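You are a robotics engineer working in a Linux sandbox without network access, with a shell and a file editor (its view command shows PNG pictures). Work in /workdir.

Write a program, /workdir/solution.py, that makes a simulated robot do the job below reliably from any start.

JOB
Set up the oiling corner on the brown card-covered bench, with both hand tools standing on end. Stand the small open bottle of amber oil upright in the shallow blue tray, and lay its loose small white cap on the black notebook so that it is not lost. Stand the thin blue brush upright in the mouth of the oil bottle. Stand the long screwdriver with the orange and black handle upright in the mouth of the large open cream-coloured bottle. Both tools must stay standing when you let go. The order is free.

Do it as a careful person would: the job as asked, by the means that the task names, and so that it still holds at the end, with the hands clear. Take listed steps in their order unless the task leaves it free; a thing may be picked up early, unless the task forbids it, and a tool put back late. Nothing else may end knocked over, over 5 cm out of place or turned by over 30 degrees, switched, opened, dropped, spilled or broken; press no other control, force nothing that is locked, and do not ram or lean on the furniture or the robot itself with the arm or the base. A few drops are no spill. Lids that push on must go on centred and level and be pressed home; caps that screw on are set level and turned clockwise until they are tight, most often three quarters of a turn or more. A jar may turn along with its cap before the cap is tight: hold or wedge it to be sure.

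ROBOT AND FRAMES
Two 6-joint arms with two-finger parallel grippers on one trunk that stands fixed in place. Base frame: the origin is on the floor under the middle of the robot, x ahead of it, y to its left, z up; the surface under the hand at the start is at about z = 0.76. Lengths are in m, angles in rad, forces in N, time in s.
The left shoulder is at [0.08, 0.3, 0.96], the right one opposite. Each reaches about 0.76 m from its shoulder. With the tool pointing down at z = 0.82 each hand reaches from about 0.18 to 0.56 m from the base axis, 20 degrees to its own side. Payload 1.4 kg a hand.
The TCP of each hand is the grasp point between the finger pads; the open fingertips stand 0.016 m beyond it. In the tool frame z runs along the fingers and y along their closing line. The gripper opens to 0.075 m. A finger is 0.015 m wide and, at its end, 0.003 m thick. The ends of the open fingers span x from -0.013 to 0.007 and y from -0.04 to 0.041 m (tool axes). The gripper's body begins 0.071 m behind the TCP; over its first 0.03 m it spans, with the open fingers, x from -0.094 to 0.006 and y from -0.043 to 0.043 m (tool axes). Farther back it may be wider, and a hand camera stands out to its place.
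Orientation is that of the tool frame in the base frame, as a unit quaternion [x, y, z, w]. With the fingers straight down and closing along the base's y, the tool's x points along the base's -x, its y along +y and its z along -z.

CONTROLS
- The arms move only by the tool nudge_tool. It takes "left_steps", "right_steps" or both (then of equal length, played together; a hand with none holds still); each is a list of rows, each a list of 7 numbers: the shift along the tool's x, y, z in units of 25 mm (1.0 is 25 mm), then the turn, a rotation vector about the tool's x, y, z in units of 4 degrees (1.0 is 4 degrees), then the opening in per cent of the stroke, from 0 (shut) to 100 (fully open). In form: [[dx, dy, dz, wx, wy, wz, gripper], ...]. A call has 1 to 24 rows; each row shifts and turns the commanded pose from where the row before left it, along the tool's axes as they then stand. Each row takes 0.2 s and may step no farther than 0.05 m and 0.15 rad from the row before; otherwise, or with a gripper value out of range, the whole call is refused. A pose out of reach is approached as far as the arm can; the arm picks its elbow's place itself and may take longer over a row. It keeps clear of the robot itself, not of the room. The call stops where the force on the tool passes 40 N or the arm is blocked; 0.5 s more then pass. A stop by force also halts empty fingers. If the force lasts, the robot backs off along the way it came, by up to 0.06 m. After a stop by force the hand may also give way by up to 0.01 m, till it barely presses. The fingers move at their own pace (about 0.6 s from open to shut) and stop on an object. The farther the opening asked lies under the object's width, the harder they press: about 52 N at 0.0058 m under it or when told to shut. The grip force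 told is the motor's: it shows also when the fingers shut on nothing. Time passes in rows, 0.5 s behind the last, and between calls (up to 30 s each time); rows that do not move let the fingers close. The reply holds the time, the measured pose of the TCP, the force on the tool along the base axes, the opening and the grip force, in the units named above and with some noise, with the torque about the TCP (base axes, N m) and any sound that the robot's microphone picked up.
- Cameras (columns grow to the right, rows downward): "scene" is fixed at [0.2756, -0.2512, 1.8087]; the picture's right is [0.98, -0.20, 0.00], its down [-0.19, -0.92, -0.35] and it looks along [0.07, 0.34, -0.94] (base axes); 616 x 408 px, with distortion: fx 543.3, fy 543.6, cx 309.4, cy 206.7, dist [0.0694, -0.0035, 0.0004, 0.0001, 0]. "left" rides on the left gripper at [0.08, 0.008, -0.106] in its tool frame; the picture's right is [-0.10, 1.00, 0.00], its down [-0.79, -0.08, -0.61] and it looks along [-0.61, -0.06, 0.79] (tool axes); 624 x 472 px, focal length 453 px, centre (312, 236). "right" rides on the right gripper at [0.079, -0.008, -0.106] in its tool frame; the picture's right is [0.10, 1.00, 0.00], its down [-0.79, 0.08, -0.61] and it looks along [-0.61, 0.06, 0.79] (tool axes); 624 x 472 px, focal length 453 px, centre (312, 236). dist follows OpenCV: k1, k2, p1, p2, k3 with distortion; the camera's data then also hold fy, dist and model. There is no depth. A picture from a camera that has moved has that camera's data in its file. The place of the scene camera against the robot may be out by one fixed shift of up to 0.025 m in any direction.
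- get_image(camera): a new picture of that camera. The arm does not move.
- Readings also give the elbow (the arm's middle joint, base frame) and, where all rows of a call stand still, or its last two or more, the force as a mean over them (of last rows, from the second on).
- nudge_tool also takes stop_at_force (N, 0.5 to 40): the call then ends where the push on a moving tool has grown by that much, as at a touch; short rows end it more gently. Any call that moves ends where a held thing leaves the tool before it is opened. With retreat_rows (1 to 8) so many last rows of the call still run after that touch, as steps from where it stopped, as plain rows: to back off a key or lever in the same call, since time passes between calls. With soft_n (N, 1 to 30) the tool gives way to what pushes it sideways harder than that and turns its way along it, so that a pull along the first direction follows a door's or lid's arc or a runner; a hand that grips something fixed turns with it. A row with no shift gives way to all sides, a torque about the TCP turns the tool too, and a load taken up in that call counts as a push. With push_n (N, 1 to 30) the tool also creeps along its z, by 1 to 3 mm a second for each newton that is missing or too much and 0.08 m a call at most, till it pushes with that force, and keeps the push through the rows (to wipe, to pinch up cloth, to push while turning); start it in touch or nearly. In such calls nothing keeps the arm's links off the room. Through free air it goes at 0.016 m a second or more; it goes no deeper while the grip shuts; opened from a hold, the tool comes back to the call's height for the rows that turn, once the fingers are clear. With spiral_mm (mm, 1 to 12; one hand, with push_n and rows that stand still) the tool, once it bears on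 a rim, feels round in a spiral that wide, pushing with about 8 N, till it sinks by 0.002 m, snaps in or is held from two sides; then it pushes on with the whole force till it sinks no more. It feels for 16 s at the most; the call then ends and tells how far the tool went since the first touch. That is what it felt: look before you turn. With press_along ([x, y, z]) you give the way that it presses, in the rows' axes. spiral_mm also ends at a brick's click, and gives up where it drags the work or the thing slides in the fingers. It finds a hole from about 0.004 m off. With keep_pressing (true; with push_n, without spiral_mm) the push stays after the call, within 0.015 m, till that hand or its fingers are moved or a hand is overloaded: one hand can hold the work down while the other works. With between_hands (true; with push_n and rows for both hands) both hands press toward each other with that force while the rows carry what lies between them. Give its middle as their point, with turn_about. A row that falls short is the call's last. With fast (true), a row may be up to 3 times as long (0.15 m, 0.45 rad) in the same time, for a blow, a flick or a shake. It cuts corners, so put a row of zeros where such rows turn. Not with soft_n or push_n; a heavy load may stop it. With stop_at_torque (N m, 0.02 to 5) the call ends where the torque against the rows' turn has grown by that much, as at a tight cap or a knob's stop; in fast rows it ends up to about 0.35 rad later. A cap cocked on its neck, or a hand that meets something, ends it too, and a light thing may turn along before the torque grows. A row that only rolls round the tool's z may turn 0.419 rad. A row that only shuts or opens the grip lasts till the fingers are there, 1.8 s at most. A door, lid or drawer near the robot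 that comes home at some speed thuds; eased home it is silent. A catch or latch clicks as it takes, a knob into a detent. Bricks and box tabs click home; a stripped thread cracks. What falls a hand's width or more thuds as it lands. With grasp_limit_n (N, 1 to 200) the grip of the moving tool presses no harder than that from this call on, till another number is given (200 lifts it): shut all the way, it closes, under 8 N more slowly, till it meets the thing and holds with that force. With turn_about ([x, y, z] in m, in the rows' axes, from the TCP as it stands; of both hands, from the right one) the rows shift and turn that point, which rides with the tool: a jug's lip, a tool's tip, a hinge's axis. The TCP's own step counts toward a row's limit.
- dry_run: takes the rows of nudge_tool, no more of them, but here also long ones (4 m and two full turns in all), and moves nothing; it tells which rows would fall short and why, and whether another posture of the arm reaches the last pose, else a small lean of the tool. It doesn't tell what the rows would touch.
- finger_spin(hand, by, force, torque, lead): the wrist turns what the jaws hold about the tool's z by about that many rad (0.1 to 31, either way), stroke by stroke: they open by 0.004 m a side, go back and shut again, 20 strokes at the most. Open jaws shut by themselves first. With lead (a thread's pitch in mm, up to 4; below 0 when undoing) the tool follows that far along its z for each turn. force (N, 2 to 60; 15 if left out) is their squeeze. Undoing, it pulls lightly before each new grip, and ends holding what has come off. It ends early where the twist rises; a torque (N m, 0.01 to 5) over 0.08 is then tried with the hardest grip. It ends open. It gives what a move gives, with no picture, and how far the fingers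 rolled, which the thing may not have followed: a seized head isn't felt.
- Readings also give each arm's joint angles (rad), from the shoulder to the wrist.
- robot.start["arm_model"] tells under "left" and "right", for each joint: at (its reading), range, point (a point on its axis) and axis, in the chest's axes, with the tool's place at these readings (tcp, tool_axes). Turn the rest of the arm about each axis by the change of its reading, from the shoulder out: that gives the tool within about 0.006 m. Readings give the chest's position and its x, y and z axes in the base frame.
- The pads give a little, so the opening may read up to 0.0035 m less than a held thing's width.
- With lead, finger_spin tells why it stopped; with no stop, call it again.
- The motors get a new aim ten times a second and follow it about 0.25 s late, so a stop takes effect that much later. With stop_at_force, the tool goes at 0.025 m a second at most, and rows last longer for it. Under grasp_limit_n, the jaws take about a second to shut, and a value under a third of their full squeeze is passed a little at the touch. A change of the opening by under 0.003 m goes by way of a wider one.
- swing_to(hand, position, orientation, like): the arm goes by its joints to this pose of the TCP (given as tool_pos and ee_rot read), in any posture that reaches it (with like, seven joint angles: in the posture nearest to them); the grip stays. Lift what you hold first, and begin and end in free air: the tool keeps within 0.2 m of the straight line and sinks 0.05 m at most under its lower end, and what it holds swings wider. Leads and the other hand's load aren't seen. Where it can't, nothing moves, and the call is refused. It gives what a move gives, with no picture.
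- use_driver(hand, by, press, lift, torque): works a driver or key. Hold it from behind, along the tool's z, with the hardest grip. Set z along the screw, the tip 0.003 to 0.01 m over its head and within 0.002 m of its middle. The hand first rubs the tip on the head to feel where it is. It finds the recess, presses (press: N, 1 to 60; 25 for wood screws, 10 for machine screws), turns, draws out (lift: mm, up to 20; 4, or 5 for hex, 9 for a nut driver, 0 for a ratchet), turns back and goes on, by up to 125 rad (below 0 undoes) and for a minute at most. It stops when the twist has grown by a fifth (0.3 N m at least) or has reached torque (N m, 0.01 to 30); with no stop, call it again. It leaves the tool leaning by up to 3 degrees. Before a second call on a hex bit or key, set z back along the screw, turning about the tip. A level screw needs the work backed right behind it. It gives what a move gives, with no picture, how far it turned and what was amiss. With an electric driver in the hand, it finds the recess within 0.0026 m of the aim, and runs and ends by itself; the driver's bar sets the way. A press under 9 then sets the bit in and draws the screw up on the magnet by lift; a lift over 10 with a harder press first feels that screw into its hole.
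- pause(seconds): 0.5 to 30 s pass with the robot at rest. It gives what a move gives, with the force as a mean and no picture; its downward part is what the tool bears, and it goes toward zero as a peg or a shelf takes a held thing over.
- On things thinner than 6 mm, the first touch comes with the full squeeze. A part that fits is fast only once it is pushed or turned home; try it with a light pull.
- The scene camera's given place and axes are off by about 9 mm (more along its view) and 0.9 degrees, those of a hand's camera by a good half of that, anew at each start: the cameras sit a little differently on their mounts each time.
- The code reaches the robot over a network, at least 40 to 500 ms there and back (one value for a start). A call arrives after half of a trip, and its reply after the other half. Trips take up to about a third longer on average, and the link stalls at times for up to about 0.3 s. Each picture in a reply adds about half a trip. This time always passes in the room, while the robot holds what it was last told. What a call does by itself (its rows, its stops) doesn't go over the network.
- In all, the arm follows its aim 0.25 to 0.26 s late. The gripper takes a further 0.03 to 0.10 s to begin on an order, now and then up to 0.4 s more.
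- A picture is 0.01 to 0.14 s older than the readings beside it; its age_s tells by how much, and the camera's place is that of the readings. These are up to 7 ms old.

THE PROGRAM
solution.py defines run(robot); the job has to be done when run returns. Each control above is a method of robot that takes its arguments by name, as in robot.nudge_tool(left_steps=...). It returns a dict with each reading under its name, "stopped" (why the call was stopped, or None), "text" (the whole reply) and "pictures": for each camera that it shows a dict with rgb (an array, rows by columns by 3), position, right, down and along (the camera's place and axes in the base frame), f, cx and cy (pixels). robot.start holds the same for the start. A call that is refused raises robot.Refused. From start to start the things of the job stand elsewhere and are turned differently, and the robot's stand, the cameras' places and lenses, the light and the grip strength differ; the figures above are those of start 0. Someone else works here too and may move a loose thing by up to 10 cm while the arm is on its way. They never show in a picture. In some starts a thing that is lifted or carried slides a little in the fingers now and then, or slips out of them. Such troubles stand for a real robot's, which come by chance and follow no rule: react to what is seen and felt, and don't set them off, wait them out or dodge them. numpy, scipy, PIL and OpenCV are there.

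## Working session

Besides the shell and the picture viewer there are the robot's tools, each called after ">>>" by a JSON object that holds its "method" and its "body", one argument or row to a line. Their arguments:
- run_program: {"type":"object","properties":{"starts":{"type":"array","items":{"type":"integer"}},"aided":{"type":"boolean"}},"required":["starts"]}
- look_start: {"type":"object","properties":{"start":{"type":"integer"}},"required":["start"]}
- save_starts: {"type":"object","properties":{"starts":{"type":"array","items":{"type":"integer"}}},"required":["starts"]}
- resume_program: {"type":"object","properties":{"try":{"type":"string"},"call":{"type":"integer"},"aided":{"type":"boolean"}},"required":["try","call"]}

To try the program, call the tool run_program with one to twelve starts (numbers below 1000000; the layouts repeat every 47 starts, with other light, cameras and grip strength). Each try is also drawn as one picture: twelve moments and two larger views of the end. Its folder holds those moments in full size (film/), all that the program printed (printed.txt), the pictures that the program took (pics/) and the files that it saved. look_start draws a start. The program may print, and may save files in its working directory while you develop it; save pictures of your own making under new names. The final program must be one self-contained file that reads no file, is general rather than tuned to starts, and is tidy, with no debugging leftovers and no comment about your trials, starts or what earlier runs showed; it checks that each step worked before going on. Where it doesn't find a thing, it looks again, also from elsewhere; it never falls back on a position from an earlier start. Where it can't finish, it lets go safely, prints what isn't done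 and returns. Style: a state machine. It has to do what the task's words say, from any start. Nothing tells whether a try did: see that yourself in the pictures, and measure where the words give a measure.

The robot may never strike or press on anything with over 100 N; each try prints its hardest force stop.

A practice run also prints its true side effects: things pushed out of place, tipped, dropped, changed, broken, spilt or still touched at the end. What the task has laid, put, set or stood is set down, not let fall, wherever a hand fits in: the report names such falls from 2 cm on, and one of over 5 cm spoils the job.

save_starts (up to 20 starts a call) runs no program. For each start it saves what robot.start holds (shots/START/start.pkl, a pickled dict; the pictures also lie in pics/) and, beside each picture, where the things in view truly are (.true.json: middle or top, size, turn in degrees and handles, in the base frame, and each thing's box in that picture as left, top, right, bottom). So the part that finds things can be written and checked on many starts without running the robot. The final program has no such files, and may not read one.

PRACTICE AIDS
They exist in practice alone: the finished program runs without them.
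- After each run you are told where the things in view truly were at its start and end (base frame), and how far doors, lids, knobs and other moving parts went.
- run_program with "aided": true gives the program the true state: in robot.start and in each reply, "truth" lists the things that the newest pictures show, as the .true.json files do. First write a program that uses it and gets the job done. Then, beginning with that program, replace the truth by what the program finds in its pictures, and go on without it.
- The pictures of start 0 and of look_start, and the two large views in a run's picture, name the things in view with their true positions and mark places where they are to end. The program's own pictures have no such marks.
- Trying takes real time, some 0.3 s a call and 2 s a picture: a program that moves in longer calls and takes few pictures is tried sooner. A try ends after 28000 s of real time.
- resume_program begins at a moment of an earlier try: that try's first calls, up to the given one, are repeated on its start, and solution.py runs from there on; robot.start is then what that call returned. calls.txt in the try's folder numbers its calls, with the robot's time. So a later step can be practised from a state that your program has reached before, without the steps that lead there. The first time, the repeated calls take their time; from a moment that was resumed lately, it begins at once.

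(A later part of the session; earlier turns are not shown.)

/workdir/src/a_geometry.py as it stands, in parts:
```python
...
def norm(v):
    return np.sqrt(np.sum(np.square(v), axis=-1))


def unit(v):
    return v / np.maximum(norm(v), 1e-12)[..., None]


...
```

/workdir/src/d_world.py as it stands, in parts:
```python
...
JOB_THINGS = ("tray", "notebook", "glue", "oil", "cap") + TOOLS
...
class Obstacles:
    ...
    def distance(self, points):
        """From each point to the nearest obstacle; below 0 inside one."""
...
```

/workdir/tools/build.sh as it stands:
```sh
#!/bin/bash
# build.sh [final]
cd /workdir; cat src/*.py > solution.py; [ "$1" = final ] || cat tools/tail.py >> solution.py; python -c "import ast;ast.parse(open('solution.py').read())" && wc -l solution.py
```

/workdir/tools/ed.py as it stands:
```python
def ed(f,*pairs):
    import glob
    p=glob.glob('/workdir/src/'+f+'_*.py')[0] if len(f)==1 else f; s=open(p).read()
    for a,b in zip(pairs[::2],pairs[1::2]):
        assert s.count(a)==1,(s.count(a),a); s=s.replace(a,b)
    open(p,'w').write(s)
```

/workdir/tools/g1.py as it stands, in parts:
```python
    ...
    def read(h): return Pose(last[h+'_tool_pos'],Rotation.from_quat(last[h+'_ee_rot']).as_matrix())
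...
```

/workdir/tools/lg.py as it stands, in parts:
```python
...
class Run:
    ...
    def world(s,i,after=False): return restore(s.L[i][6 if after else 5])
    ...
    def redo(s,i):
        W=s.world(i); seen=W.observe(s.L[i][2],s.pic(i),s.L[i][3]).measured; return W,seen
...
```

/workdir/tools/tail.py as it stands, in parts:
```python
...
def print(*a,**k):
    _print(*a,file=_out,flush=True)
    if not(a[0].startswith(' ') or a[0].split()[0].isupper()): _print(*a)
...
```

View /workdir/viz/c1.png

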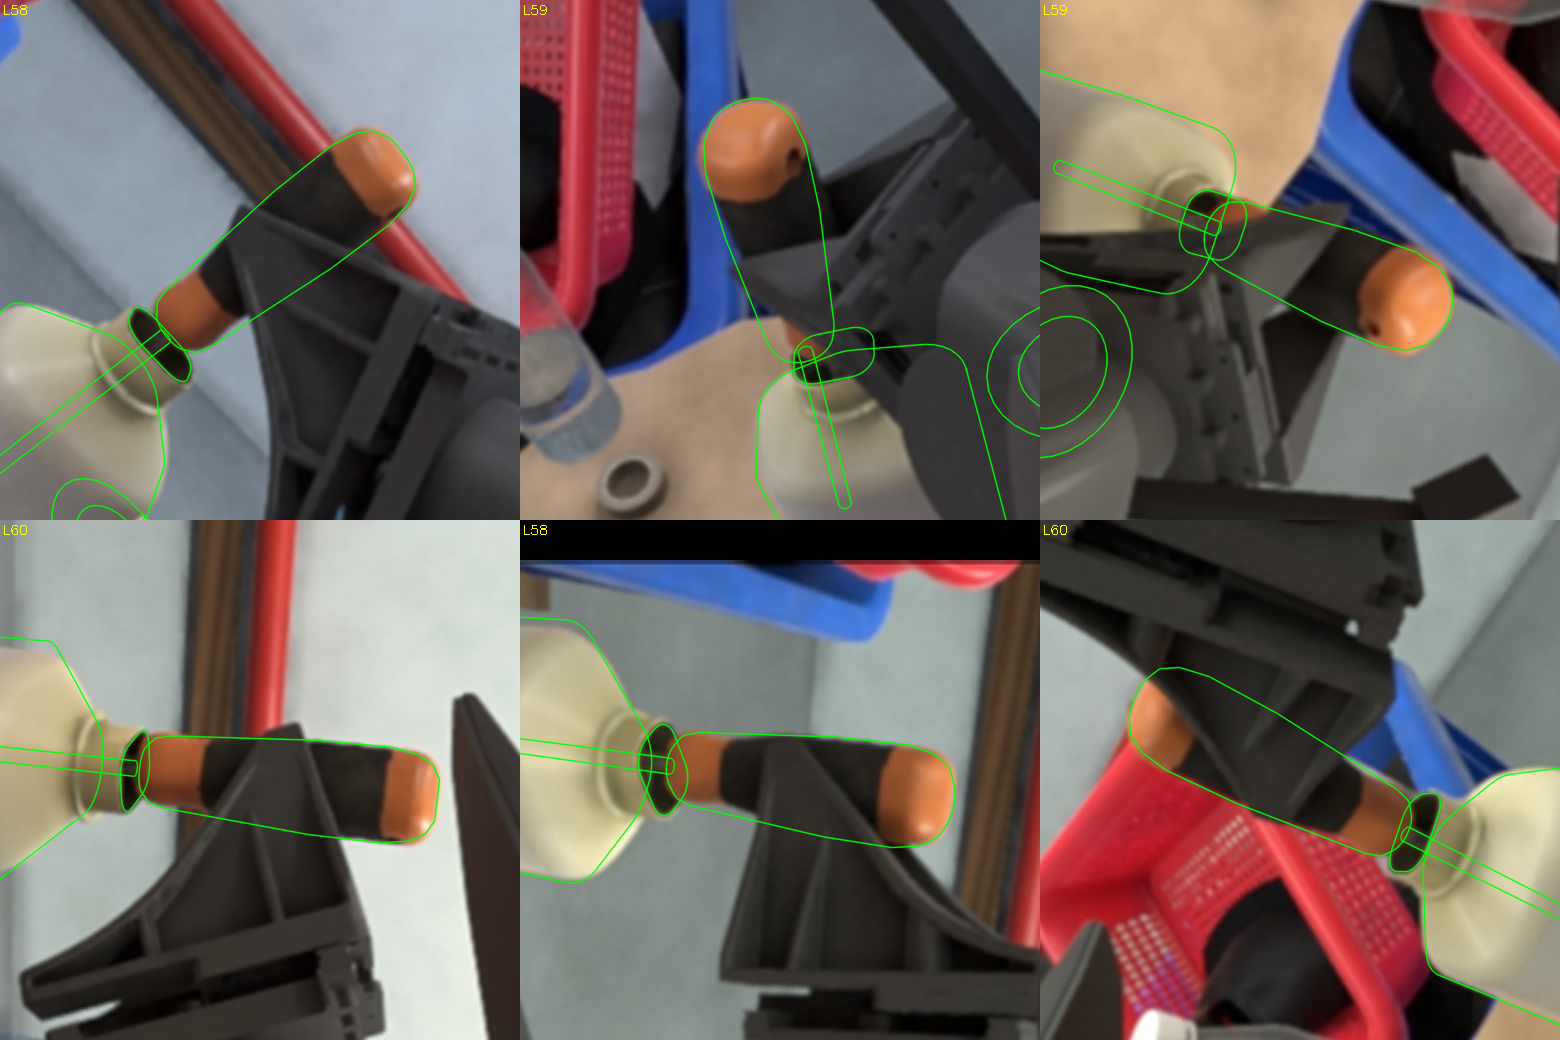

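```bash
cd /workdir; export OMP_NUM_THREADS=1 OPENBLAS_NUM_THREADS=1; cat tools/ed.py; cp -r src src_021; cat > tools/t_cmp.py <<'EOF'
# redo logged looks with the present code; print where the set of measured things or the held pose differs from the log
exec(open('/workdir/tools/lg.py').read())
for d in sorted(x.split('/')[-1] for a in sys.argv[1:] for x in glob.glob('/workdir/runs/'+a+('' if 'start' in a else '*')) if glob.glob(x+'/log.pkl')):
    R=Run(d); print(d,flush=True)
    for i,e in enumerate(R.L):
        if i<14: continue
        W,seen=R.redo(i); W1=R.world(i,True); job=set(JOB_THINGS)
        held=[n for n,g in W.held.values()]; far=[(n,((W[n].p-W1[n].p)*1e3).round(1)) for n in held if norm(W[n].p-W1[n].p)>.002]
        if (seen^e[8])&job or far: print('  L%d %s held %s lost %s won %s'%(i,e[2][0],held,[(n,np.round(W.report[n][:2],2)) for n in (e[8]-seen)&job],(seen-e[8])&job),far,flush=True)
EOF
cd tools; python - <<'EOF'
from ed import ed
ed('d','''        """Whether the line of sight from each eye to each point is blocked."""
        way = eye[..., None, :] - points
        reach = np.minimum(norm(way) - 0.03, 0.4)[..., None] * np.linspace(0.02, 1, 26)
        return self.distance(points[..., None, :] + reach[..., None] * unit(way)[..., None, :]).min(-1) < 0
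''','''        """Whether the line of sight from each eye to each point is blocked, or nearly so."""
        way = eye[..., None, :] - points
        reach = np.minimum(norm(way) - 0.03, 0.4)[..., None] * np.linspace(0.14, 1, 26) ** 2
        gaps = self.distance(points[..., None, :] + reach[..., None] * unit(way)[..., None, :])
        return (gaps < np.minimum(0.15 * reach, 0.004)).any(-1)
''')
EOF
cd ..; (python tools/t_cmp.py 021_start16 021_start2 021_start5 > /tmp/a.txt &  python tools/t_cmp.py 021_start13 021_start6 021_start8 > /tmp/b.txt; wait); cat /tmp/a.txt /tmp/b.txt
```

```text
def ed(f,*pairs):
    import glob
    p=glob.glob('/workdir/src/'+f+'_*.py')[0] if len(f)==1 else f; s=open(p).read()
    for a,b in zip(pairs[::2],pairs[1::2]):
        assert s.count(a)==1,(s.count(a),a); s=s.replace(a,b)
    open(p,'w').write(s)
021_start16
  L14 l held [] lost [('oil', array([0.  , 0.08]))] won set() []
  L31 r held ['oil'] lost [] won set() [('oil', array([-0.8,  0.1, -3.6]))]
  L34 l held ['oil'] lost [] won set() [('oil', array([0.1, 2.3, 3.6]))]
  L44 r held ['brush'] lost [('oil', array([0.  , 0.13]))] won set() []
  L59 l held ['screwdriver'] lost [] won set() [('screwdriver', array([-5.3, -0.7, -0.5]))]
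021_start2
  L27 l held ['oil'] lost [] won set() [('oil', array([-5.1,  0.4, -1.3]))]
  L42 s held ['brush'] lost [('oil', array([0.33, 0.21]))] won set() []
  L44 r held ['brush'] lost [('oil', array([0.  , 0.25]))] won set() []
021_start5
  L22 r held [] lost [('oil', array([0.28, 0.23]))] won set() []
  L24 r held ['oil'] lost [('oil', array([0.  , 0.14]))] won set() []
  L27 r held [] lost [] won {'oil'} []
  L29 r held ['oil'] lost [] won set() [('oil', array([-1.4, -2. , -0.3]))]
  L41 l held ['brush'] lost [('glue', array([0.48, 0.31]))] won set() []
  L44 r held [] lost [('tray', array([0.59, 0.23]))] won set() []
  L57 l held ['screwdriver'] lost [('screwdriver', array([0.52, 0.28]))] won set() []
021_start13
  L25 r held ['oil'] lost [] won set() [('oil', array([ -5.7, -13.8, -30.5]))]
  L27 l held ['oil'] lost [] won set() [('oil', array([11.9,  7.7, 25.1]))]
  L44 l held ['brush'] lost [('screwdriver', array([0.49, 0.25]))] won set() []
  L46 l held [] lost [('glue', array([0.64, 0.35]))] won set() []
  L55 l held ['screwdriver'] lost [('tray', array([0.54, 0.23]))] won set() []
  L56 l held ['screwdriver'] lost [('tray', array([0.6 , 0.22]))] won set() []
  L68 l held [] lost [('glue', array([0.6 , 0.34]))] won set() []
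021_start6
  L33 r held ['brush'] lost [] won set() [('brush', array([-21.6,  -5.4, -11.4]))]
  L35 r held ['brush'] lost [('brush', array([0. , 0.5]))] won set() []
  L42 r held ['brush'] lost [] won set() [('brush', array([-0.6, -2.9, -5. ]))]
  L63 l held ['screwdriver'] lost [] won set() [('screwdriver', array([ 3. , -0.8, -0.5]))]
021_start8
  L34 l held ['oil'] lost [] won set() [('oil', array([ 3. , -6. , -4.1]))]
```

```bash
cd /workdir; tools/build.sh
```

```text
1648 solution.py
```

>>> {"method": "run_program", "body": {
  "starts": [15,19,20,21,22,24,25,26,27,28],
  "aided": true
}}

```text
start 15: the program ran to its end; ended at 435 s after 209 calls; force stops 0; side effects: none; picture: runs/022_start15/film.png
truly, at the start (base frame, m): small oil bottle middle [0.607, -0.32, 0.809], turned 124.0 degrees; bobbin tray middle [0.47, -0.04, 0.769], turned 90.0 degrees; small lint brush middle [0.346, -0.082, 0.766], turned 98.0 degrees; cross screwdriver middle [0.272, -0.118, 0.775], turned -94.0 degrees; large glue bottle middle [0.557, -0.227, 0.846], turned -15.0 degrees; lid middle [0.37, 0.01, 0.768], turned 90.0 degrees; tally book middle [0.299, 0.193, 0.768], turned 175.0 degrees; masking tape roll middle [0.432, -0.25, 0.782], turned 90.0 degrees; shoe upper middle [0.578, 0.161, 0.829], its own corners [[0.586, 0.243, 0.813], [0.522, 0.222, 0.814], [0.567, 0.062, 0.813], [0.644, 0.087, 0.811]], 100% lying open; shoe upper middle [0.577, 0.161, 0.826], its own corners [[0.586, 0.243, 0.811], [0.522, 0.222, 0.81], [0.567, 0.062, 0.81], [0.643, 0.087, 0.809]], 100% lying open; shoe upper middle [0.577, 0.161, 0.824], its own corners [[0.586, 0.243, 0.807], [0.522, 0.222, 0.808], [0.567, 0.062, 0.807], [0.643, 0.087, 0.807]],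 100% lying open; shoe upper middle [0.577, 0.161, 0.821], its own corners [[0.586, 0.243, 0.805], [0.522, 0.222, 0.805], [0.567, 0.062, 0.804], [0.643, 0.087, 0.804]], 100% lying open; shoe upper middle [0.578, 0.161, 0.818], its own corners [[0.586, 0.243, 0.802], [0.522, 0.222, 0.802], [0.568, 0.062, 0.802], [0.643, 0.087, 0.802]], 100% lying open; shoe upper middle [0.578, 0.161, 0.816], its own corners [[0.586, 0.243, 0.8], [0.523, 0.222, 0.8], [0.568, 0.062, 0.8], [0.643, 0.087, 0.8]], 100% lying open; strap snippet middle [0.378, -0.062, 0.762], its own corners [[0.386, -0.071, 0.762], [0.383, -0.052, 0.762], [0.369, -0.054, 0.762], [0.372, -0.073, 0.762]], 100% lying open; red basket middle [0.627, 0.146, 0.814], turned 108.0 degrees
truly, at the end (base frame, m): small oil bottle middle [0.472, -0.04, 0.814], turned 153.0 degrees; bobbin tray middle [0.47, -0.04, 0.769], turned 90.0 degrees; small lint brush middle [0.472, -0.043, 0.825], turned 178.0 degrees; cross screwdriver middle [0.556, -0.225, 0.93], turned 22.0 degrees; large glue bottle middle [0.557, -0.227, 0.846], turned -15.0 degrees; lid middle [0.3, 0.189, 0.781], turned 137.0 degrees; tally book middle [0.299, 0.193, 0.768], turned 175.0 degrees; masking tape roll middle [0.432, -0.25, 0.782], turned 90.0 degrees
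end t434 calls 209 cpu 52

start 19: the program ran to its end; ended at 420 s after 223 calls; force stops 0; side effects: none; picture: runs/022_start19/film.png
truly, at the start (base frame, m): small oil bottle middle [0.546, -0.244, 0.809], turned -155.0 degrees; bobbin tray middle [0.42, -0.09, 0.769], turned 90.0 degrees; small lint brush middle [0.305, -0.129, 0.766], turned 73.0 degrees; cross screwdriver middle [0.243, -0.147, 0.775], turned 86.0 degrees; large glue bottle middle [0.458, -0.224, 0.846], turned 98.0 degrees; lid middle [0.32, -0.04, 0.768], turned 90.0 degrees; tally book middle [0.3, 0.12, 0.768], turned 180.0 degrees; masking tape roll middle [0.382, -0.3, 0.782], turned 90.0 degrees; strap snippet middle [0.328, -0.112, 0.762], its own corners [[0.336, -0.121, 0.762], [0.333, -0.102, 0.762], [0.319, -0.104, 0.762], [0.322, -0.123, 0.762]], 100% lying open; shoe upper middle [0.528, 0.111, 0.829], its own corners [[0.536, 0.193, 0.813], [0.472, 0.172, 0.814], [0.517, 0.012, 0.813], [0.594, 0.037, 0.811]], 100% lying open; shoe upper middle [0.527, 0.111, 0.826], its own corners [[0.536, 0.193, 0.811], [0.472, 0.172, 0.81], [0.517, 0.012, 0.81], [0.593, 0.037, 0.809]], 100% lying open; shoe upper middle [0.527, 0.111, 0.824], its own corners [[0.536, 0.193, 0.807], [0.472, 0.172, 0.808], [0.517, 0.012, 0.807], [0.593, 0.037, 0.807]], 100% lying open; shoe upper middle [0.527, 0.111, 0.821], its own corners [[0.536, 0.193, 0.805], [0.472, 0.172, 0.805], [0.517, 0.012, 0.804], [0.593, 0.037, 0.804]], 100% lying open; shoe upper middle [0.528, 0.111, 0.818], its own corners [[0.536, 0.193, 0.802], [0.472, 0.172, 0.802], [0.518, 0.012, 0.802], [0.593, 0.037, 0.802]], 100% lying open; shoe upper middle [0.528, 0.111, 0.816], its own corners [[0.536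, 0.193, 0.8], [0.473, 0.172, 0.8], [0.518, 0.012, 0.8], [0.593, 0.037, 0.8]], 100% lying open; red basket middle [0.577, 0.096, 0.814], turned 108.0 degrees
truly, at the end (base frame, m): small oil bottle middle [0.414, -0.087, 0.814], turned -141.0 degrees; bobbin tray middle [0.42, -0.09, 0.769], turned 90.0 degrees; small lint brush middle [0.416, -0.088, 0.825], turned 180.0 degrees; cross screwdriver middle [0.428, -0.204, 0.929], turned 0.0 degrees; large glue bottle middle [0.428, -0.205, 0.846], turned 97.0 degrees; lid middle [0.299, 0.121, 0.781], turned 106.0 degrees; tally book middle [0.3, 0.12, 0.768], turned -180.0 degrees; masking tape roll middle [0.382, -0.3, 0.782], turned 90.0 degrees; lid middle [0.662, -0.373, 0.945], turned 90.0 degrees
end t420 calls 223 cpu 68

start 20: the program ran to its end; ended at 422 s after 201 calls; force stops 0; side effects: none; picture: runs/022_start20/film.png
truly, at the start (base frame, m): small oil bottle middle [0.639, -0.296, 0.809], turned -143.0 degrees; bobbin tray middle [0.52, -0.04, 0.769], turned 90.0 degrees; small lint brush middle [0.426, -0.076, 0.767], turned 92.0 degrees; cross screwdriver middle [0.363, -0.139, 0.775], turned -88.0 degrees; large glue bottle middle [0.558, -0.174, 0.846], turned 98.0 degrees; lid middle [0.42, 0.01, 0.768], turned 90.0 degrees; tally book middle [0.366, 0.204, 0.768], turned 17.0 degrees; masking tape roll middle [0.482, -0.25, 0.782], turned 90.0 degrees; strap snippet middle [0.428, -0.062, 0.762], its own corners [[0.436, -0.071, 0.762], [0.433, -0.052, 0.762], [0.419, -0.054, 0.762], [0.422, -0.073, 0.762]], 100% lying open; shoe upper middle [0.628, 0.161, 0.829], its own corners [[0.636, 0.243, 0.813], [0.572, 0.222, 0.814], [0.617, 0.062,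 0.813], [0.694, 0.087, 0.811]], 100% lying open; shoe upper middle [0.627, 0.161, 0.826], its own corners [[0.636, 0.243, 0.811], [0.572, 0.222, 0.81], [0.617, 0.062, 0.81], [0.693, 0.087, 0.809]], 100% lying open; shoe upper middle [0.627, 0.161, 0.824], its own corners [[0.636, 0.243, 0.807], [0.572, 0.222, 0.808], [0.617, 0.062, 0.807], [0.693, 0.087, 0.807]], 100% lying open; shoe upper middle [0.627, 0.161, 0.821], its own corners [[0.636, 0.243, 0.805], [0.572, 0.222, 0.805], [0.617, 0.062, 0.804], [0.693, 0.087, 0.804]], 100% lying open; shoe upper middle [0.628, 0.161, 0.818], its own corners [[0.636, 0.243, 0.802], [0.572, 0.222, 0.802], [0.618, 0.062, 0.802], [0.693, 0.087, 0.802]], 100% lying open; shoe upper middle [0.628, 0.161, 0.816], its own corners [[0.636, 0.243, 0.8], [0.573, 0.222, 0.8], [0.618, 0.062, 0.8], [0.693, 0.087, 0.8]], 100% lying open; red basket middle [0.677, 0.146, 0.814], turned 108.0 degrees
truly, at the end (base frame, m): small oil bottle middle [0.52, -0.042, 0.814], turned -105.0 degrees; bobbin tray middle [0.52, -0.04, 0.769], turned 90.0 degrees; small lint brush middle [0.522, -0.041, 0.825], turned 179.0 degrees; cross screwdriver middle [0.558, -0.179, 0.93], turned -65.0 degrees; large glue bottle middle [0.558, -0.174, 0.846], turned 98.0 degrees; lid middle [0.371, 0.202, 0.781], turned 98.0 degrees; tally book middle [0.366, 0.204, 0.768], turned 17.0 degrees; masking tape roll middle [0.482, -0.25, 0.782], turned 90.0 degrees
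end t421 calls 201 cpu 58

start 21: the program ran to its end; ended at 530 s after 235 calls; force stops 0; side effects: none; picture: runs/022_start21/film.png
truly, at the start (base frame, m): small oil bottle middle [0.632, -0.257, 0.809], turned -93.0 degrees; bobbin tray middle [0.47, -0.09, 0.769], turned 90.0 degrees; small lint brush middle [0.439, -0.193, 0.764], turned -16.0 degrees; cross screwdriver middle [0.297, -0.208, 0.775], turned 108.0 degrees; large glue bottle middle [0.54, -0.274, 0.846], turned 177.0 degrees; lid middle [0.37, -0.04, 0.768], turned 90.0 degrees; tally book middle [0.35, 0.12, 0.768], turned 180.0 degrees; masking tape roll middle [0.432, -0.3, 0.782], turned 90.0 degrees; strap snippet middle [0.378, -0.112, 0.762], its own corners [[0.386, -0.121, 0.762], [0.383, -0.102, 0.762], [0.369, -0.104, 0.762], [0.372, -0.123, 0.762]], 100% lying open; shoe upper middle [0.578, 0.111, 0.829], its own corners [[0.586, 0.193, 0.813], [0.522, 0.172, 0.814], [0.567, 0.012, 0.813], [0.644, 0.037, 0.811]], 100% lying open; shoe upper middle [0.577, 0.111, 0.826], its own corners [[0.586, 0.193, 0.811], [0.522, 0.172, 0.81], [0.567, 0.012, 0.81], [0.643, 0.037, 0.809]], 100% lying open; shoe upper middle [0.577, 0.111, 0.824], its own corners [[0.586, 0.193, 0.807], [0.522, 0.172, 0.808], [0.567, 0.012, 0.807], [0.643, 0.037, 0.807]], 100% lying open; shoe upper middle [0.577, 0.111, 0.821], its own corners [[0.586, 0.193, 0.805], [0.522, 0.172, 0.805], [0.567, 0.012, 0.804], [0.643, 0.037, 0.804]], 100% lying open; shoe upper middle [0.578, 0.111, 0.816], its own corners [[0.586, 0.193, 0.8], [0.523, 0.172, 0.8], [0.568, 0.012, 0.8], [0.643, 0.037, 0.8]], 100% lying open; small tape roll middle [0.675, -0.317, 0.766], turned 90.0 degrees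; red basket middle [0.627, 0.096, 0.814], turned 108.0 degrees
truly, at the end (base frame, m): small oil bottle middle [0.467, -0.089, 0.814], turned -87.0 degrees; bobbin tray middle [0.47, -0.09, 0.769], turned 90.0 degrees; small lint brush middle [0.466, -0.089, 0.825], turned 35.0 degrees; cross screwdriver middle [0.531, -0.312, 0.93], turned 169.0 degrees; large glue bottle middle [0.534, -0.312, 0.846], turned 177.0 degrees; lid middle [0.325, 0.18, 0.781], turned 94.0 degrees; tally book middle [0.328, 0.182, 0.768], turned -177.0 degrees; masking tape roll middle [0.432, -0.3, 0.782], turned 90.0 degrees
end t529 calls 235 cpu 68

start 22: the program ran to its end; ended at 514 s after 233 calls; force stops 0; side effects: none; picture: runs/022_start22/film.png
truly, at the start (base frame, m): small oil bottle middle [0.564, -0.33, 0.809], turned -98.0 degrees; bobbin tray middle [0.42, -0.09, 0.769], turned 90.0 degrees; small lint brush middle [0.348, -0.176, 0.764], turned -4.0 degrees; cross screwdriver middle [0.243, -0.223, 0.775], turned -94.0 degrees; large glue bottle middle [0.458, -0.224, 0.846], turned 98.0 degrees; lid middle [0.32, -0.04, 0.768], turned 90.0 degrees; tally book middle [0.262, 0.232, 0.768], turned -170.0 degrees; masking tape roll middle [0.382, -0.3, 0.782], turned 90.0 degrees; strap snippet middle [0.328, -0.112, 0.762], its own corners [[0.336, -0.121, 0.762], [0.333, -0.102, 0.762], [0.319, -0.104, 0.762], [0.322, -0.123, 0.762]], 100% lying open; shoe upper middle [0.528, 0.111, 0.829], its own corners [[0.536, 0.193, 0.813], [0.472, 0.172, 0.814], [0.517, 0.012, 0.813], [0.594, 0.037, 0.811]], 100% lying open; shoe upper middle [0.527, 0.111, 0.826], its own corners [[0.536, 0.193, 0.811], [0.472, 0.172, 0.81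], [0.517, 0.012, 0.81], [0.593, 0.037, 0.809]], 100% lying open; shoe upper middle [0.527, 0.111, 0.824], its own corners [[0.536, 0.193, 0.807], [0.472, 0.172, 0.808], [0.517, 0.012, 0.807], [0.593, 0.037, 0.807]], 100% lying open; shoe upper middle [0.527, 0.111, 0.821], its own corners [[0.536, 0.193, 0.805], [0.472, 0.172, 0.805], [0.517, 0.012, 0.804], [0.593, 0.037, 0.804]], 100% lying open; shoe upper middle [0.528, 0.111, 0.818], its own corners [[0.536, 0.193, 0.802], [0.472, 0.172, 0.802], [0.518, 0.012, 0.802], [0.593, 0.037, 0.802]], 100% lying open; shoe upper middle [0.528, 0.111, 0.816], its own corners [[0.536, 0.193, 0.8], [0.473, 0.172, 0.8], [0.518, 0.012, 0.8], [0.593, 0.037, 0.8]], 100% lying open; red basket middle [0.577, 0.096, 0.814], turned 108.0 degrees
truly, at the end (base frame, m): small oil bottle middle [0.426, -0.089, 0.814], turned -62.0 degrees; bobbin tray middle [0.42, -0.09, 0.769], turned 90.0 degrees; small lint brush middle [0.428, -0.087, 0.825], turned -49.0 degrees; cross screwdriver middle [0.455, -0.225, 0.93], turned 174.0 degrees; large glue bottle middle [0.458, -0.224, 0.846], turned 98.0 degrees; lid middle [0.261, 0.232, 0.781], turned 112.0 degrees; tally book middle [0.262, 0.232, 0.768], turned -170.0 degrees; masking tape roll middle [0.382, -0.3, 0.782], turned 90.0 degrees; lid middle [0.662, -0.373, 0.945], turned 90.0 degrees
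end t513 calls 233 cpu 68

start 24: the program ran to its end; ended at 428 s after 206 calls; force stops 0; side effects: none; picture: runs/022_start24/film.png
truly, at the start (base frame, m): small oil bottle middle [0.613, -0.145, 0.809], turned -105.0 degrees; bobbin tray middle [0.47, 0.01, 0.769], turned 90.0 degrees; small lint brush middle [0.376, -0.091, 0.764], turned 50.0 degrees; cross screwdriver middle [0.281, 0.011, 0.777], turned 93.0 degrees; large glue bottle middle [0.508, -0.124, 0.846], turned 98.0 degrees; lid middle [0.37, 0.06, 0.768], turned 90.0 degrees; tally book middle [0.297, 0.266, 0.768], turned -91.0 degrees; masking tape roll middle [0.432, -0.2, 0.782], turned 90.0 degrees; shoe upper middle [0.578, 0.211, 0.829], its own corners [[0.586, 0.293, 0.813], [0.522, 0.272, 0.814], [0.567, 0.112, 0.813], [0.644, 0.137, 0.811]], 100% lying open; shoe upper middle [0.577, 0.211, 0.826], its own corners [[0.586, 0.293, 0.811], [0.522, 0.272, 0.81], [0.567, 0.112, 0.81], [0.643, 0.137, 0.809]], 100% lying open; shoe upper middle [0.577, 0.211, 0.824], its own corners [[0.586, 0.293, 0.807], [0.522, 0.272, 0.808], [0.567, 0.112, 0.807], [0.643, 0.137, 0.807]], 100% lying open; shoe upper middle [0.577, 0.211, 0.821], its own corners [[0.586, 0.293, 0.805], [0.522, 0.272, 0.805], [0.567, 0.112, 0.804], [0.643, 0.137, 0.804]], 100% lying open; shoe upper middle [0.578, 0.211, 0.818], its own corners [[0.586, 0.293, 0.802], [0.522, 0.272, 0.802], [0.568, 0.112, 0.802], [0.643, 0.137, 0.802]], 100% lying open; shoe upper middle [0.578, 0.211, 0.816], its own corners [[0.586, 0.293, 0.8], [0.523, 0.272, 0.8], [0.568, 0.112, 0.8], [0.643, 0.137, 0.8]], 100% lying open; red basket middle [0.627, 0.196, 0.814], turned 108.0 degrees; black insole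 board pack middle [0.627, 0.196, 0.782], turned 108.0 degrees
truly, at the end (base frame, m): small oil bottle middle [0.467, 0.011, 0.814], turned -120.0 degrees; bobbin tray middle [0.47, 0.01, 0.769], turned 90.0 degrees; small lint brush middle [0.469, 0.012, 0.825], turned 123.0 degrees; cross screwdriver middle [0.505, -0.124, 0.928], turned 178.0 degrees; large glue bottle middle [0.508, -0.124, 0.846], turned 98.0 degrees; lid middle [0.297, 0.264, 0.781], turned 142.0 degrees; tally book middle [0.297, 0.266, 0.768], turned -91.0 degrees
end t427 calls 206 cpu 60

start 25: the program ran to its end; ended at 417 s after 233 calls; force stops 0; side effects: none; picture: runs/022_start25/film.png
truly, at the start (base frame, m): small oil bottle middle [0.686, -0.194, 0.809], turned -125.0 degrees; bobbin tray middle [0.52, -0.04, 0.769], turned 90.0 degrees; small lint brush middle [0.449, -0.127, 0.765], turned -86.0 degrees; cross screwdriver middle [0.382, -0.169, 0.775], turned -98.0 degrees; large glue bottle middle [0.589, -0.225, 0.846], turned -6.0 degrees; lid middle [0.42, 0.01, 0.768], turned 90.0 degrees; tally book middle [0.4, 0.17, 0.768], turned 180.0 degrees; masking tape roll middle [0.482, -0.25, 0.782], turned 90.0 degrees; strap snippet middle [0.428, -0.062, 0.762], its own corners [[0.436, -0.071, 0.762], [0.433, -0.052, 0.762], [0.419, -0.054, 0.762], [0.422, -0.073, 0.762]], 100% lying open; shoe upper middle [0.628, 0.161, 0.829], its own corners [[0.636, 0.243, 0.813], [0.572, 0.222, 0.814], [0.617, 0.062, 0.813], [0.694, 0.087, 0.811]], 100% lying open; shoe upper middle [0.627, 0.161, 0.826], its own corners [[0.636, 0.243, 0.811], [0.572, 0.222, 0.81], [0.617, 0.062, 0.81], [0.693, 0.087, 0.809]], 100% lying open; shoe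 upper middle [0.627, 0.161, 0.824], its own corners [[0.636, 0.243, 0.807], [0.572, 0.222, 0.808], [0.617, 0.062, 0.807], [0.693, 0.087, 0.807]], 100% lying open; shoe upper middle [0.627, 0.161, 0.821], its own corners [[0.636, 0.243, 0.805], [0.572, 0.222, 0.805], [0.617, 0.062, 0.804], [0.693, 0.087, 0.804]], 100% lying open; shoe upper middle [0.628, 0.161, 0.818], its own corners [[0.636, 0.243, 0.802], [0.572, 0.222, 0.802], [0.618, 0.062, 0.802], [0.693, 0.087, 0.802]], 100% lying open; shoe upper middle [0.628, 0.161, 0.816], its own corners [[0.636, 0.243, 0.8], [0.573, 0.222, 0.8], [0.618, 0.062, 0.8], [0.693, 0.087, 0.8]], 100% lying open; red basket middle [0.677, 0.146, 0.814], turned 108.0 degrees
truly, at the end (base frame, m): small oil bottle middle [0.518, -0.038, 0.814], turned -126.0 degrees; bobbin tray middle [0.52, -0.04, 0.769], turned 90.0 degrees; small lint brush middle [0.519, -0.037, 0.825], turned 179.0 degrees; cross screwdriver middle [0.587, -0.27, 0.929], turned -83.0 degrees; large glue bottle middle [0.588, -0.265, 0.846], turned -7.0 degrees; lid middle [0.399, 0.169, 0.781], turned 100.0 degrees; tally book middle [0.4, 0.17, 0.768], turned 180.0 degrees; masking tape roll middle [0.482, -0.25, 0.782], turned 90.0 degrees
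end t416 calls 233 cpu 54

start 26: the program ran to its end; ended at 449 s after 226 calls; force stops 0; side effects: none; picture: runs/022_start26/film.png
truly, at the start (base frame, m): small oil bottle middle [0.605, -0.293, 0.809], turned 32.0 degrees; bobbin tray middle [0.47, -0.09, 0.769], turned 90.0 degrees; small lint brush middle [0.354, -0.275, 0.764], turned 102.0 degrees; cross screwdriver middle [0.289, -0.103, 0.777], turned 78.0 degrees; large glue bottle middle [0.508, -0.224, 0.846], turned 98.0 degrees; lid middle [0.37, -0.04, 0.768], turned 90.0 degrees; tally book middle [0.303, 0.179, 0.768], turned -92.0 degrees; masking tape roll middle [0.432, -0.3, 0.782], turned 90.0 degrees; strap snippet middle [0.378, -0.112, 0.762], its own corners [[0.386, -0.121, 0.762], [0.383, -0.102, 0.762], [0.369, -0.104, 0.762], [0.372, -0.123, 0.762]], 100% lying open; shoe upper middle [0.578, 0.111, 0.829], its own corners [[0.586, 0.193, 0.813], [0.522, 0.172, 0.814], [0.567, 0.012, 0.813], [0.644, 0.037, 0.811]], 100% lying open; shoe upper middle [0.577, 0.111, 0.826], its own corners [[0.586, 0.193, 0.811], [0.522, 0.172, 0.81], [0.567, 0.012, 0.81], [0.643, 0.037, 0.809]], 100% lying open; shoe upper middle [0.577, 0.111, 0.824], its own corners [[0.586, 0.193, 0.807], [0.522, 0.172, 0.808], [0.567, 0.012, 0.807], [0.643, 0.037, 0.807]], 100% lying open; shoe upper middle [0.577, 0.111, 0.821], its own corners [[0.586, 0.193, 0.805], [0.522, 0.172, 0.805], [0.567, 0.012, 0.804], [0.643, 0.037, 0.804]], 100% lying open; shoe upper middle [0.578, 0.111, 0.818], its own corners [[0.586, 0.193, 0.802], [0.522, 0.172, 0.802], [0.568, 0.012, 0.802], [0.643, 0.037, 0.802]], 100% lying open; shoe upper middle [0.578, 0.111, 0.816], its own corners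 [[0.586, 0.193, 0.8], [0.523, 0.172, 0.8], [0.568, 0.012, 0.8], [0.643, 0.037, 0.8]], 100% lying open; small tape roll middle [0.675, -0.317, 0.766], turned 90.0 degrees
truly, at the end (base frame, m): small oil bottle middle [0.466, -0.091, 0.814], turned 73.0 degrees; bobbin tray middle [0.47, -0.09, 0.769], turned 90.0 degrees; small lint brush middle [0.466, -0.09, 0.825], turned 180.0 degrees; cross screwdriver middle [0.507, -0.224, 0.93], turned 175.0 degrees; large glue bottle middle [0.508, -0.224, 0.846], turned 98.0 degrees; lid middle [0.31, 0.179, 0.781], turned 102.0 degrees; tally book middle [0.303, 0.178, 0.768], turned -92.0 degrees; masking tape roll middle [0.432, -0.3, 0.782], turned 90.0 degrees
end t449 calls 226 cpu 66

start 27: the program ran to its end; ended at 439 s after 234 calls; force stops 0; side effects: none; picture: runs/022_start27/film.png
truly, at the start (base frame, m): small oil bottle middle [0.704, -0.207, 0.809], turned -5.0 degrees; bobbin tray middle [0.52, -0.04, 0.769], turned 90.0 degrees; small lint brush middle [0.449, -0.181, 0.764], turned 1.0 degrees; cross screwdriver middle [0.347, -0.166, 0.775], turned 82.0 degrees; large glue bottle middle [0.609, -0.246, 0.846], turned -114.0 degrees; lid middle [0.42, 0.01, 0.768], turned 90.0 degrees; tally book middle [0.359, 0.181, 0.768], turned -166.0 degrees; masking tape roll middle [0.482, -0.25, 0.782], turned 90.0 degrees; strap snippet middle [0.428, -0.062, 0.762], its own corners [[0.436, -0.071, 0.762], [0.433, -0.052, 0.762], [0.419, -0.054, 0.762], [0.422, -0.073, 0.762]], 100% lying open; shoe upper middle [0.628, 0.161, 0.829], its own corners [[0.636, 0.243, 0.813], [0.572, 0.222, 0.814], [0.617, 0.062, 0.813], [0.694, 0.087, 0.811]], 100% lying open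; shoe upper middle [0.627, 0.161, 0.826], its own corners [[0.636, 0.243, 0.811], [0.572, 0.222, 0.81], [0.617, 0.062, 0.81], [0.693, 0.087, 0.809]], 100% lying open; shoe upper middle [0.627, 0.161, 0.824], its own corners [[0.636, 0.243, 0.807], [0.572, 0.222, 0.808], [0.617, 0.062, 0.807], [0.693, 0.087, 0.807]], 100% lying open; shoe upper middle [0.627, 0.161, 0.821], its own corners [[0.636, 0.243, 0.805], [0.572, 0.222, 0.805], [0.617, 0.062, 0.804], [0.693, 0.087, 0.804]], 100% lying open; shoe upper middle [0.628, 0.161, 0.818], its own corners [[0.636, 0.243, 0.802], [0.572, 0.222, 0.802], [0.618, 0.062, 0.802], [0.693, 0.087, 0.802]], 100% lying open; shoe upper middle [0.628, 0.161, 0.816], its own corners [[0.636, 0.243, 0.8], [0.573, 0.222, 0.8], [0.618, 0.062, 0.8], [0.693, 0.087, 0.8]], 100% lying open; red basket middle [0.677, 0.146, 0.814], turned 108.0 degrees
truly, at the end (base frame, m): small oil bottle middle [0.52, -0.038, 0.814], turned -7.0 degrees; bobbin tray middle [0.52, -0.04, 0.769], turned 90.0 degrees; small lint brush middle [0.519, -0.039, 0.825], turned -179.0 degrees; cross screwdriver middle [0.575, -0.262, 0.929], turned 166.0 degrees; large glue bottle middle [0.58, -0.264, 0.846], turned -111.0 degrees; lid middle [0.355, 0.177, 0.781], turned 120.0 degrees; tally book middle [0.359, 0.181, 0.768], turned -166.0 degrees; masking tape roll middle [0.482, -0.25, 0.782], turned 90.0 degrees
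end t438 calls 234 cpu 62

start 28: the program ran to its end; ended at 1829 s after 464 calls; force stops 0; side effects: glue bottle tipped; glue bottle was pushed out of place; glue bottle was dropped, not set down; picture: runs/022_start28/film.png
truly, at the start (base frame, m): small oil bottle middle [0.615, -0.225, 0.809], turned 84.0 degrees; bobbin tray middle [0.47, 0.01, 0.769], turned 90.0 degrees; small lint brush middle [0.353, -0.022, 0.766], turned -67.0 degrees; cross screwdriver middle [0.287, -0.019, 0.777], turned -87.0 degrees; large glue bottle middle [0.53, -0.188, 0.846], turned -91.0 degrees; lid middle [0.37, 0.06, 0.768], turned 90.0 degrees; tally book middle [0.35, 0.22, 0.768], turned 180.0 degrees; masking tape roll middle [0.432, -0.2, 0.782], turned 90.0 degrees; shoe upper middle [0.578, 0.211, 0.829], its own corners [[0.586, 0.293, 0.813], [0.522, 0.272, 0.814], [0.567, 0.112, 0.813], [0.644, 0.137, 0.811]], 100% lying open; shoe upper middle [0.577, 0.211, 0.826], its own corners [[0.586, 0.293, 0.811], [0.522, 0.272, 0.81], [0.567, 0.112, 0.81], [0.643, 0.137, 0.809]], 100% lying open; shoe upper middle [0.577, 0.211, 0.824], its own corners [[0.586, 0.293, 0.807], [0.522, 0.272, 0.808], [0.567, 0.112, 0.807], [0.643, 0.137, 0.807]], 100% lying open; shoe upper middle [0.577, 0.211, 0.821], its own corners [[0.586, 0.293, 0.805], [0.522, 0.272, 0.805], [0.567, 0.112, 0.804], [0.643, 0.137, 0.804]], 100% lying open; shoe upper middle [0.578, 0.211, 0.818], its own corners [[0.586, 0.293, 0.802], [0.522, 0.272, 0.802], [0.568, 0.112, 0.802], [0.643, 0.137, 0.802]], 100% lying open; shoe upper middle [0.578, 0.211, 0.816], its own corners [[0.586, 0.293, 0.8], [0.523, 0.272, 0.8], [0.568, 0.112, 0.8], [0.643, 0.137, 0.8]], 100%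 lying open; red basket middle [0.627, 0.196, 0.814], turned 108.0 degrees; black insole board pack middle [0.627, 0.196, 0.782], turned 108.0 degrees
truly, at the end (base frame, m): small oil bottle middle [0.466, 0.02, 0.814], turned 98.0 degrees; bobbin tray middle [0.47, 0.01, 0.769], turned 90.0 degrees; small lint brush middle [0.466, 0.019, 0.825], turned -159.0 degrees; cross screwdriver middle [0.287, -0.019, 0.777], turned -87.0 degrees; large glue bottle middle [0.223, -0.328, 0.035], turned 99.0 degrees; lid middle [0.374, 0.066, 0.768], turned 93.0 degrees; tally book middle [0.35, 0.22, 0.768], turned 180.0 degrees
reach: the white cap is not where it was
reach: things have moved about the white cap
reach: things have moved about the white cap
reach: the cream bottle seems to have been moved
reach: the oil bottle seems to have been moved
grasp: the fingers don't hold the oil bottle
reach: things have moved about the blue brush
reach: things have moved about the blue brush
reach: things have moved about the blue brush
find: the cream bottle is nowhere to be seen
find: the cream bottle is nowhere to be seen
find: the cream bottle is nowhere to be seen
reach: the white cap is not where it was
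grasp: the fingers don't hold the white cap
reach: the white cap is not where it was
find: the cream bottle is nowhere to be seen
find: the cream bottle is nowhere to be seen
find: the cream bottle is nowhere to be seen
find: the cream bottle is nowhere to be seen
Not done: laying the white cap on the notebook
Not done: standing the oil bottle in the tray
Not done: standing the brush in the oil bottle
Not done: standing the screwdriver in the cream bottle
end t1828 calls 464 cpu 1184
```

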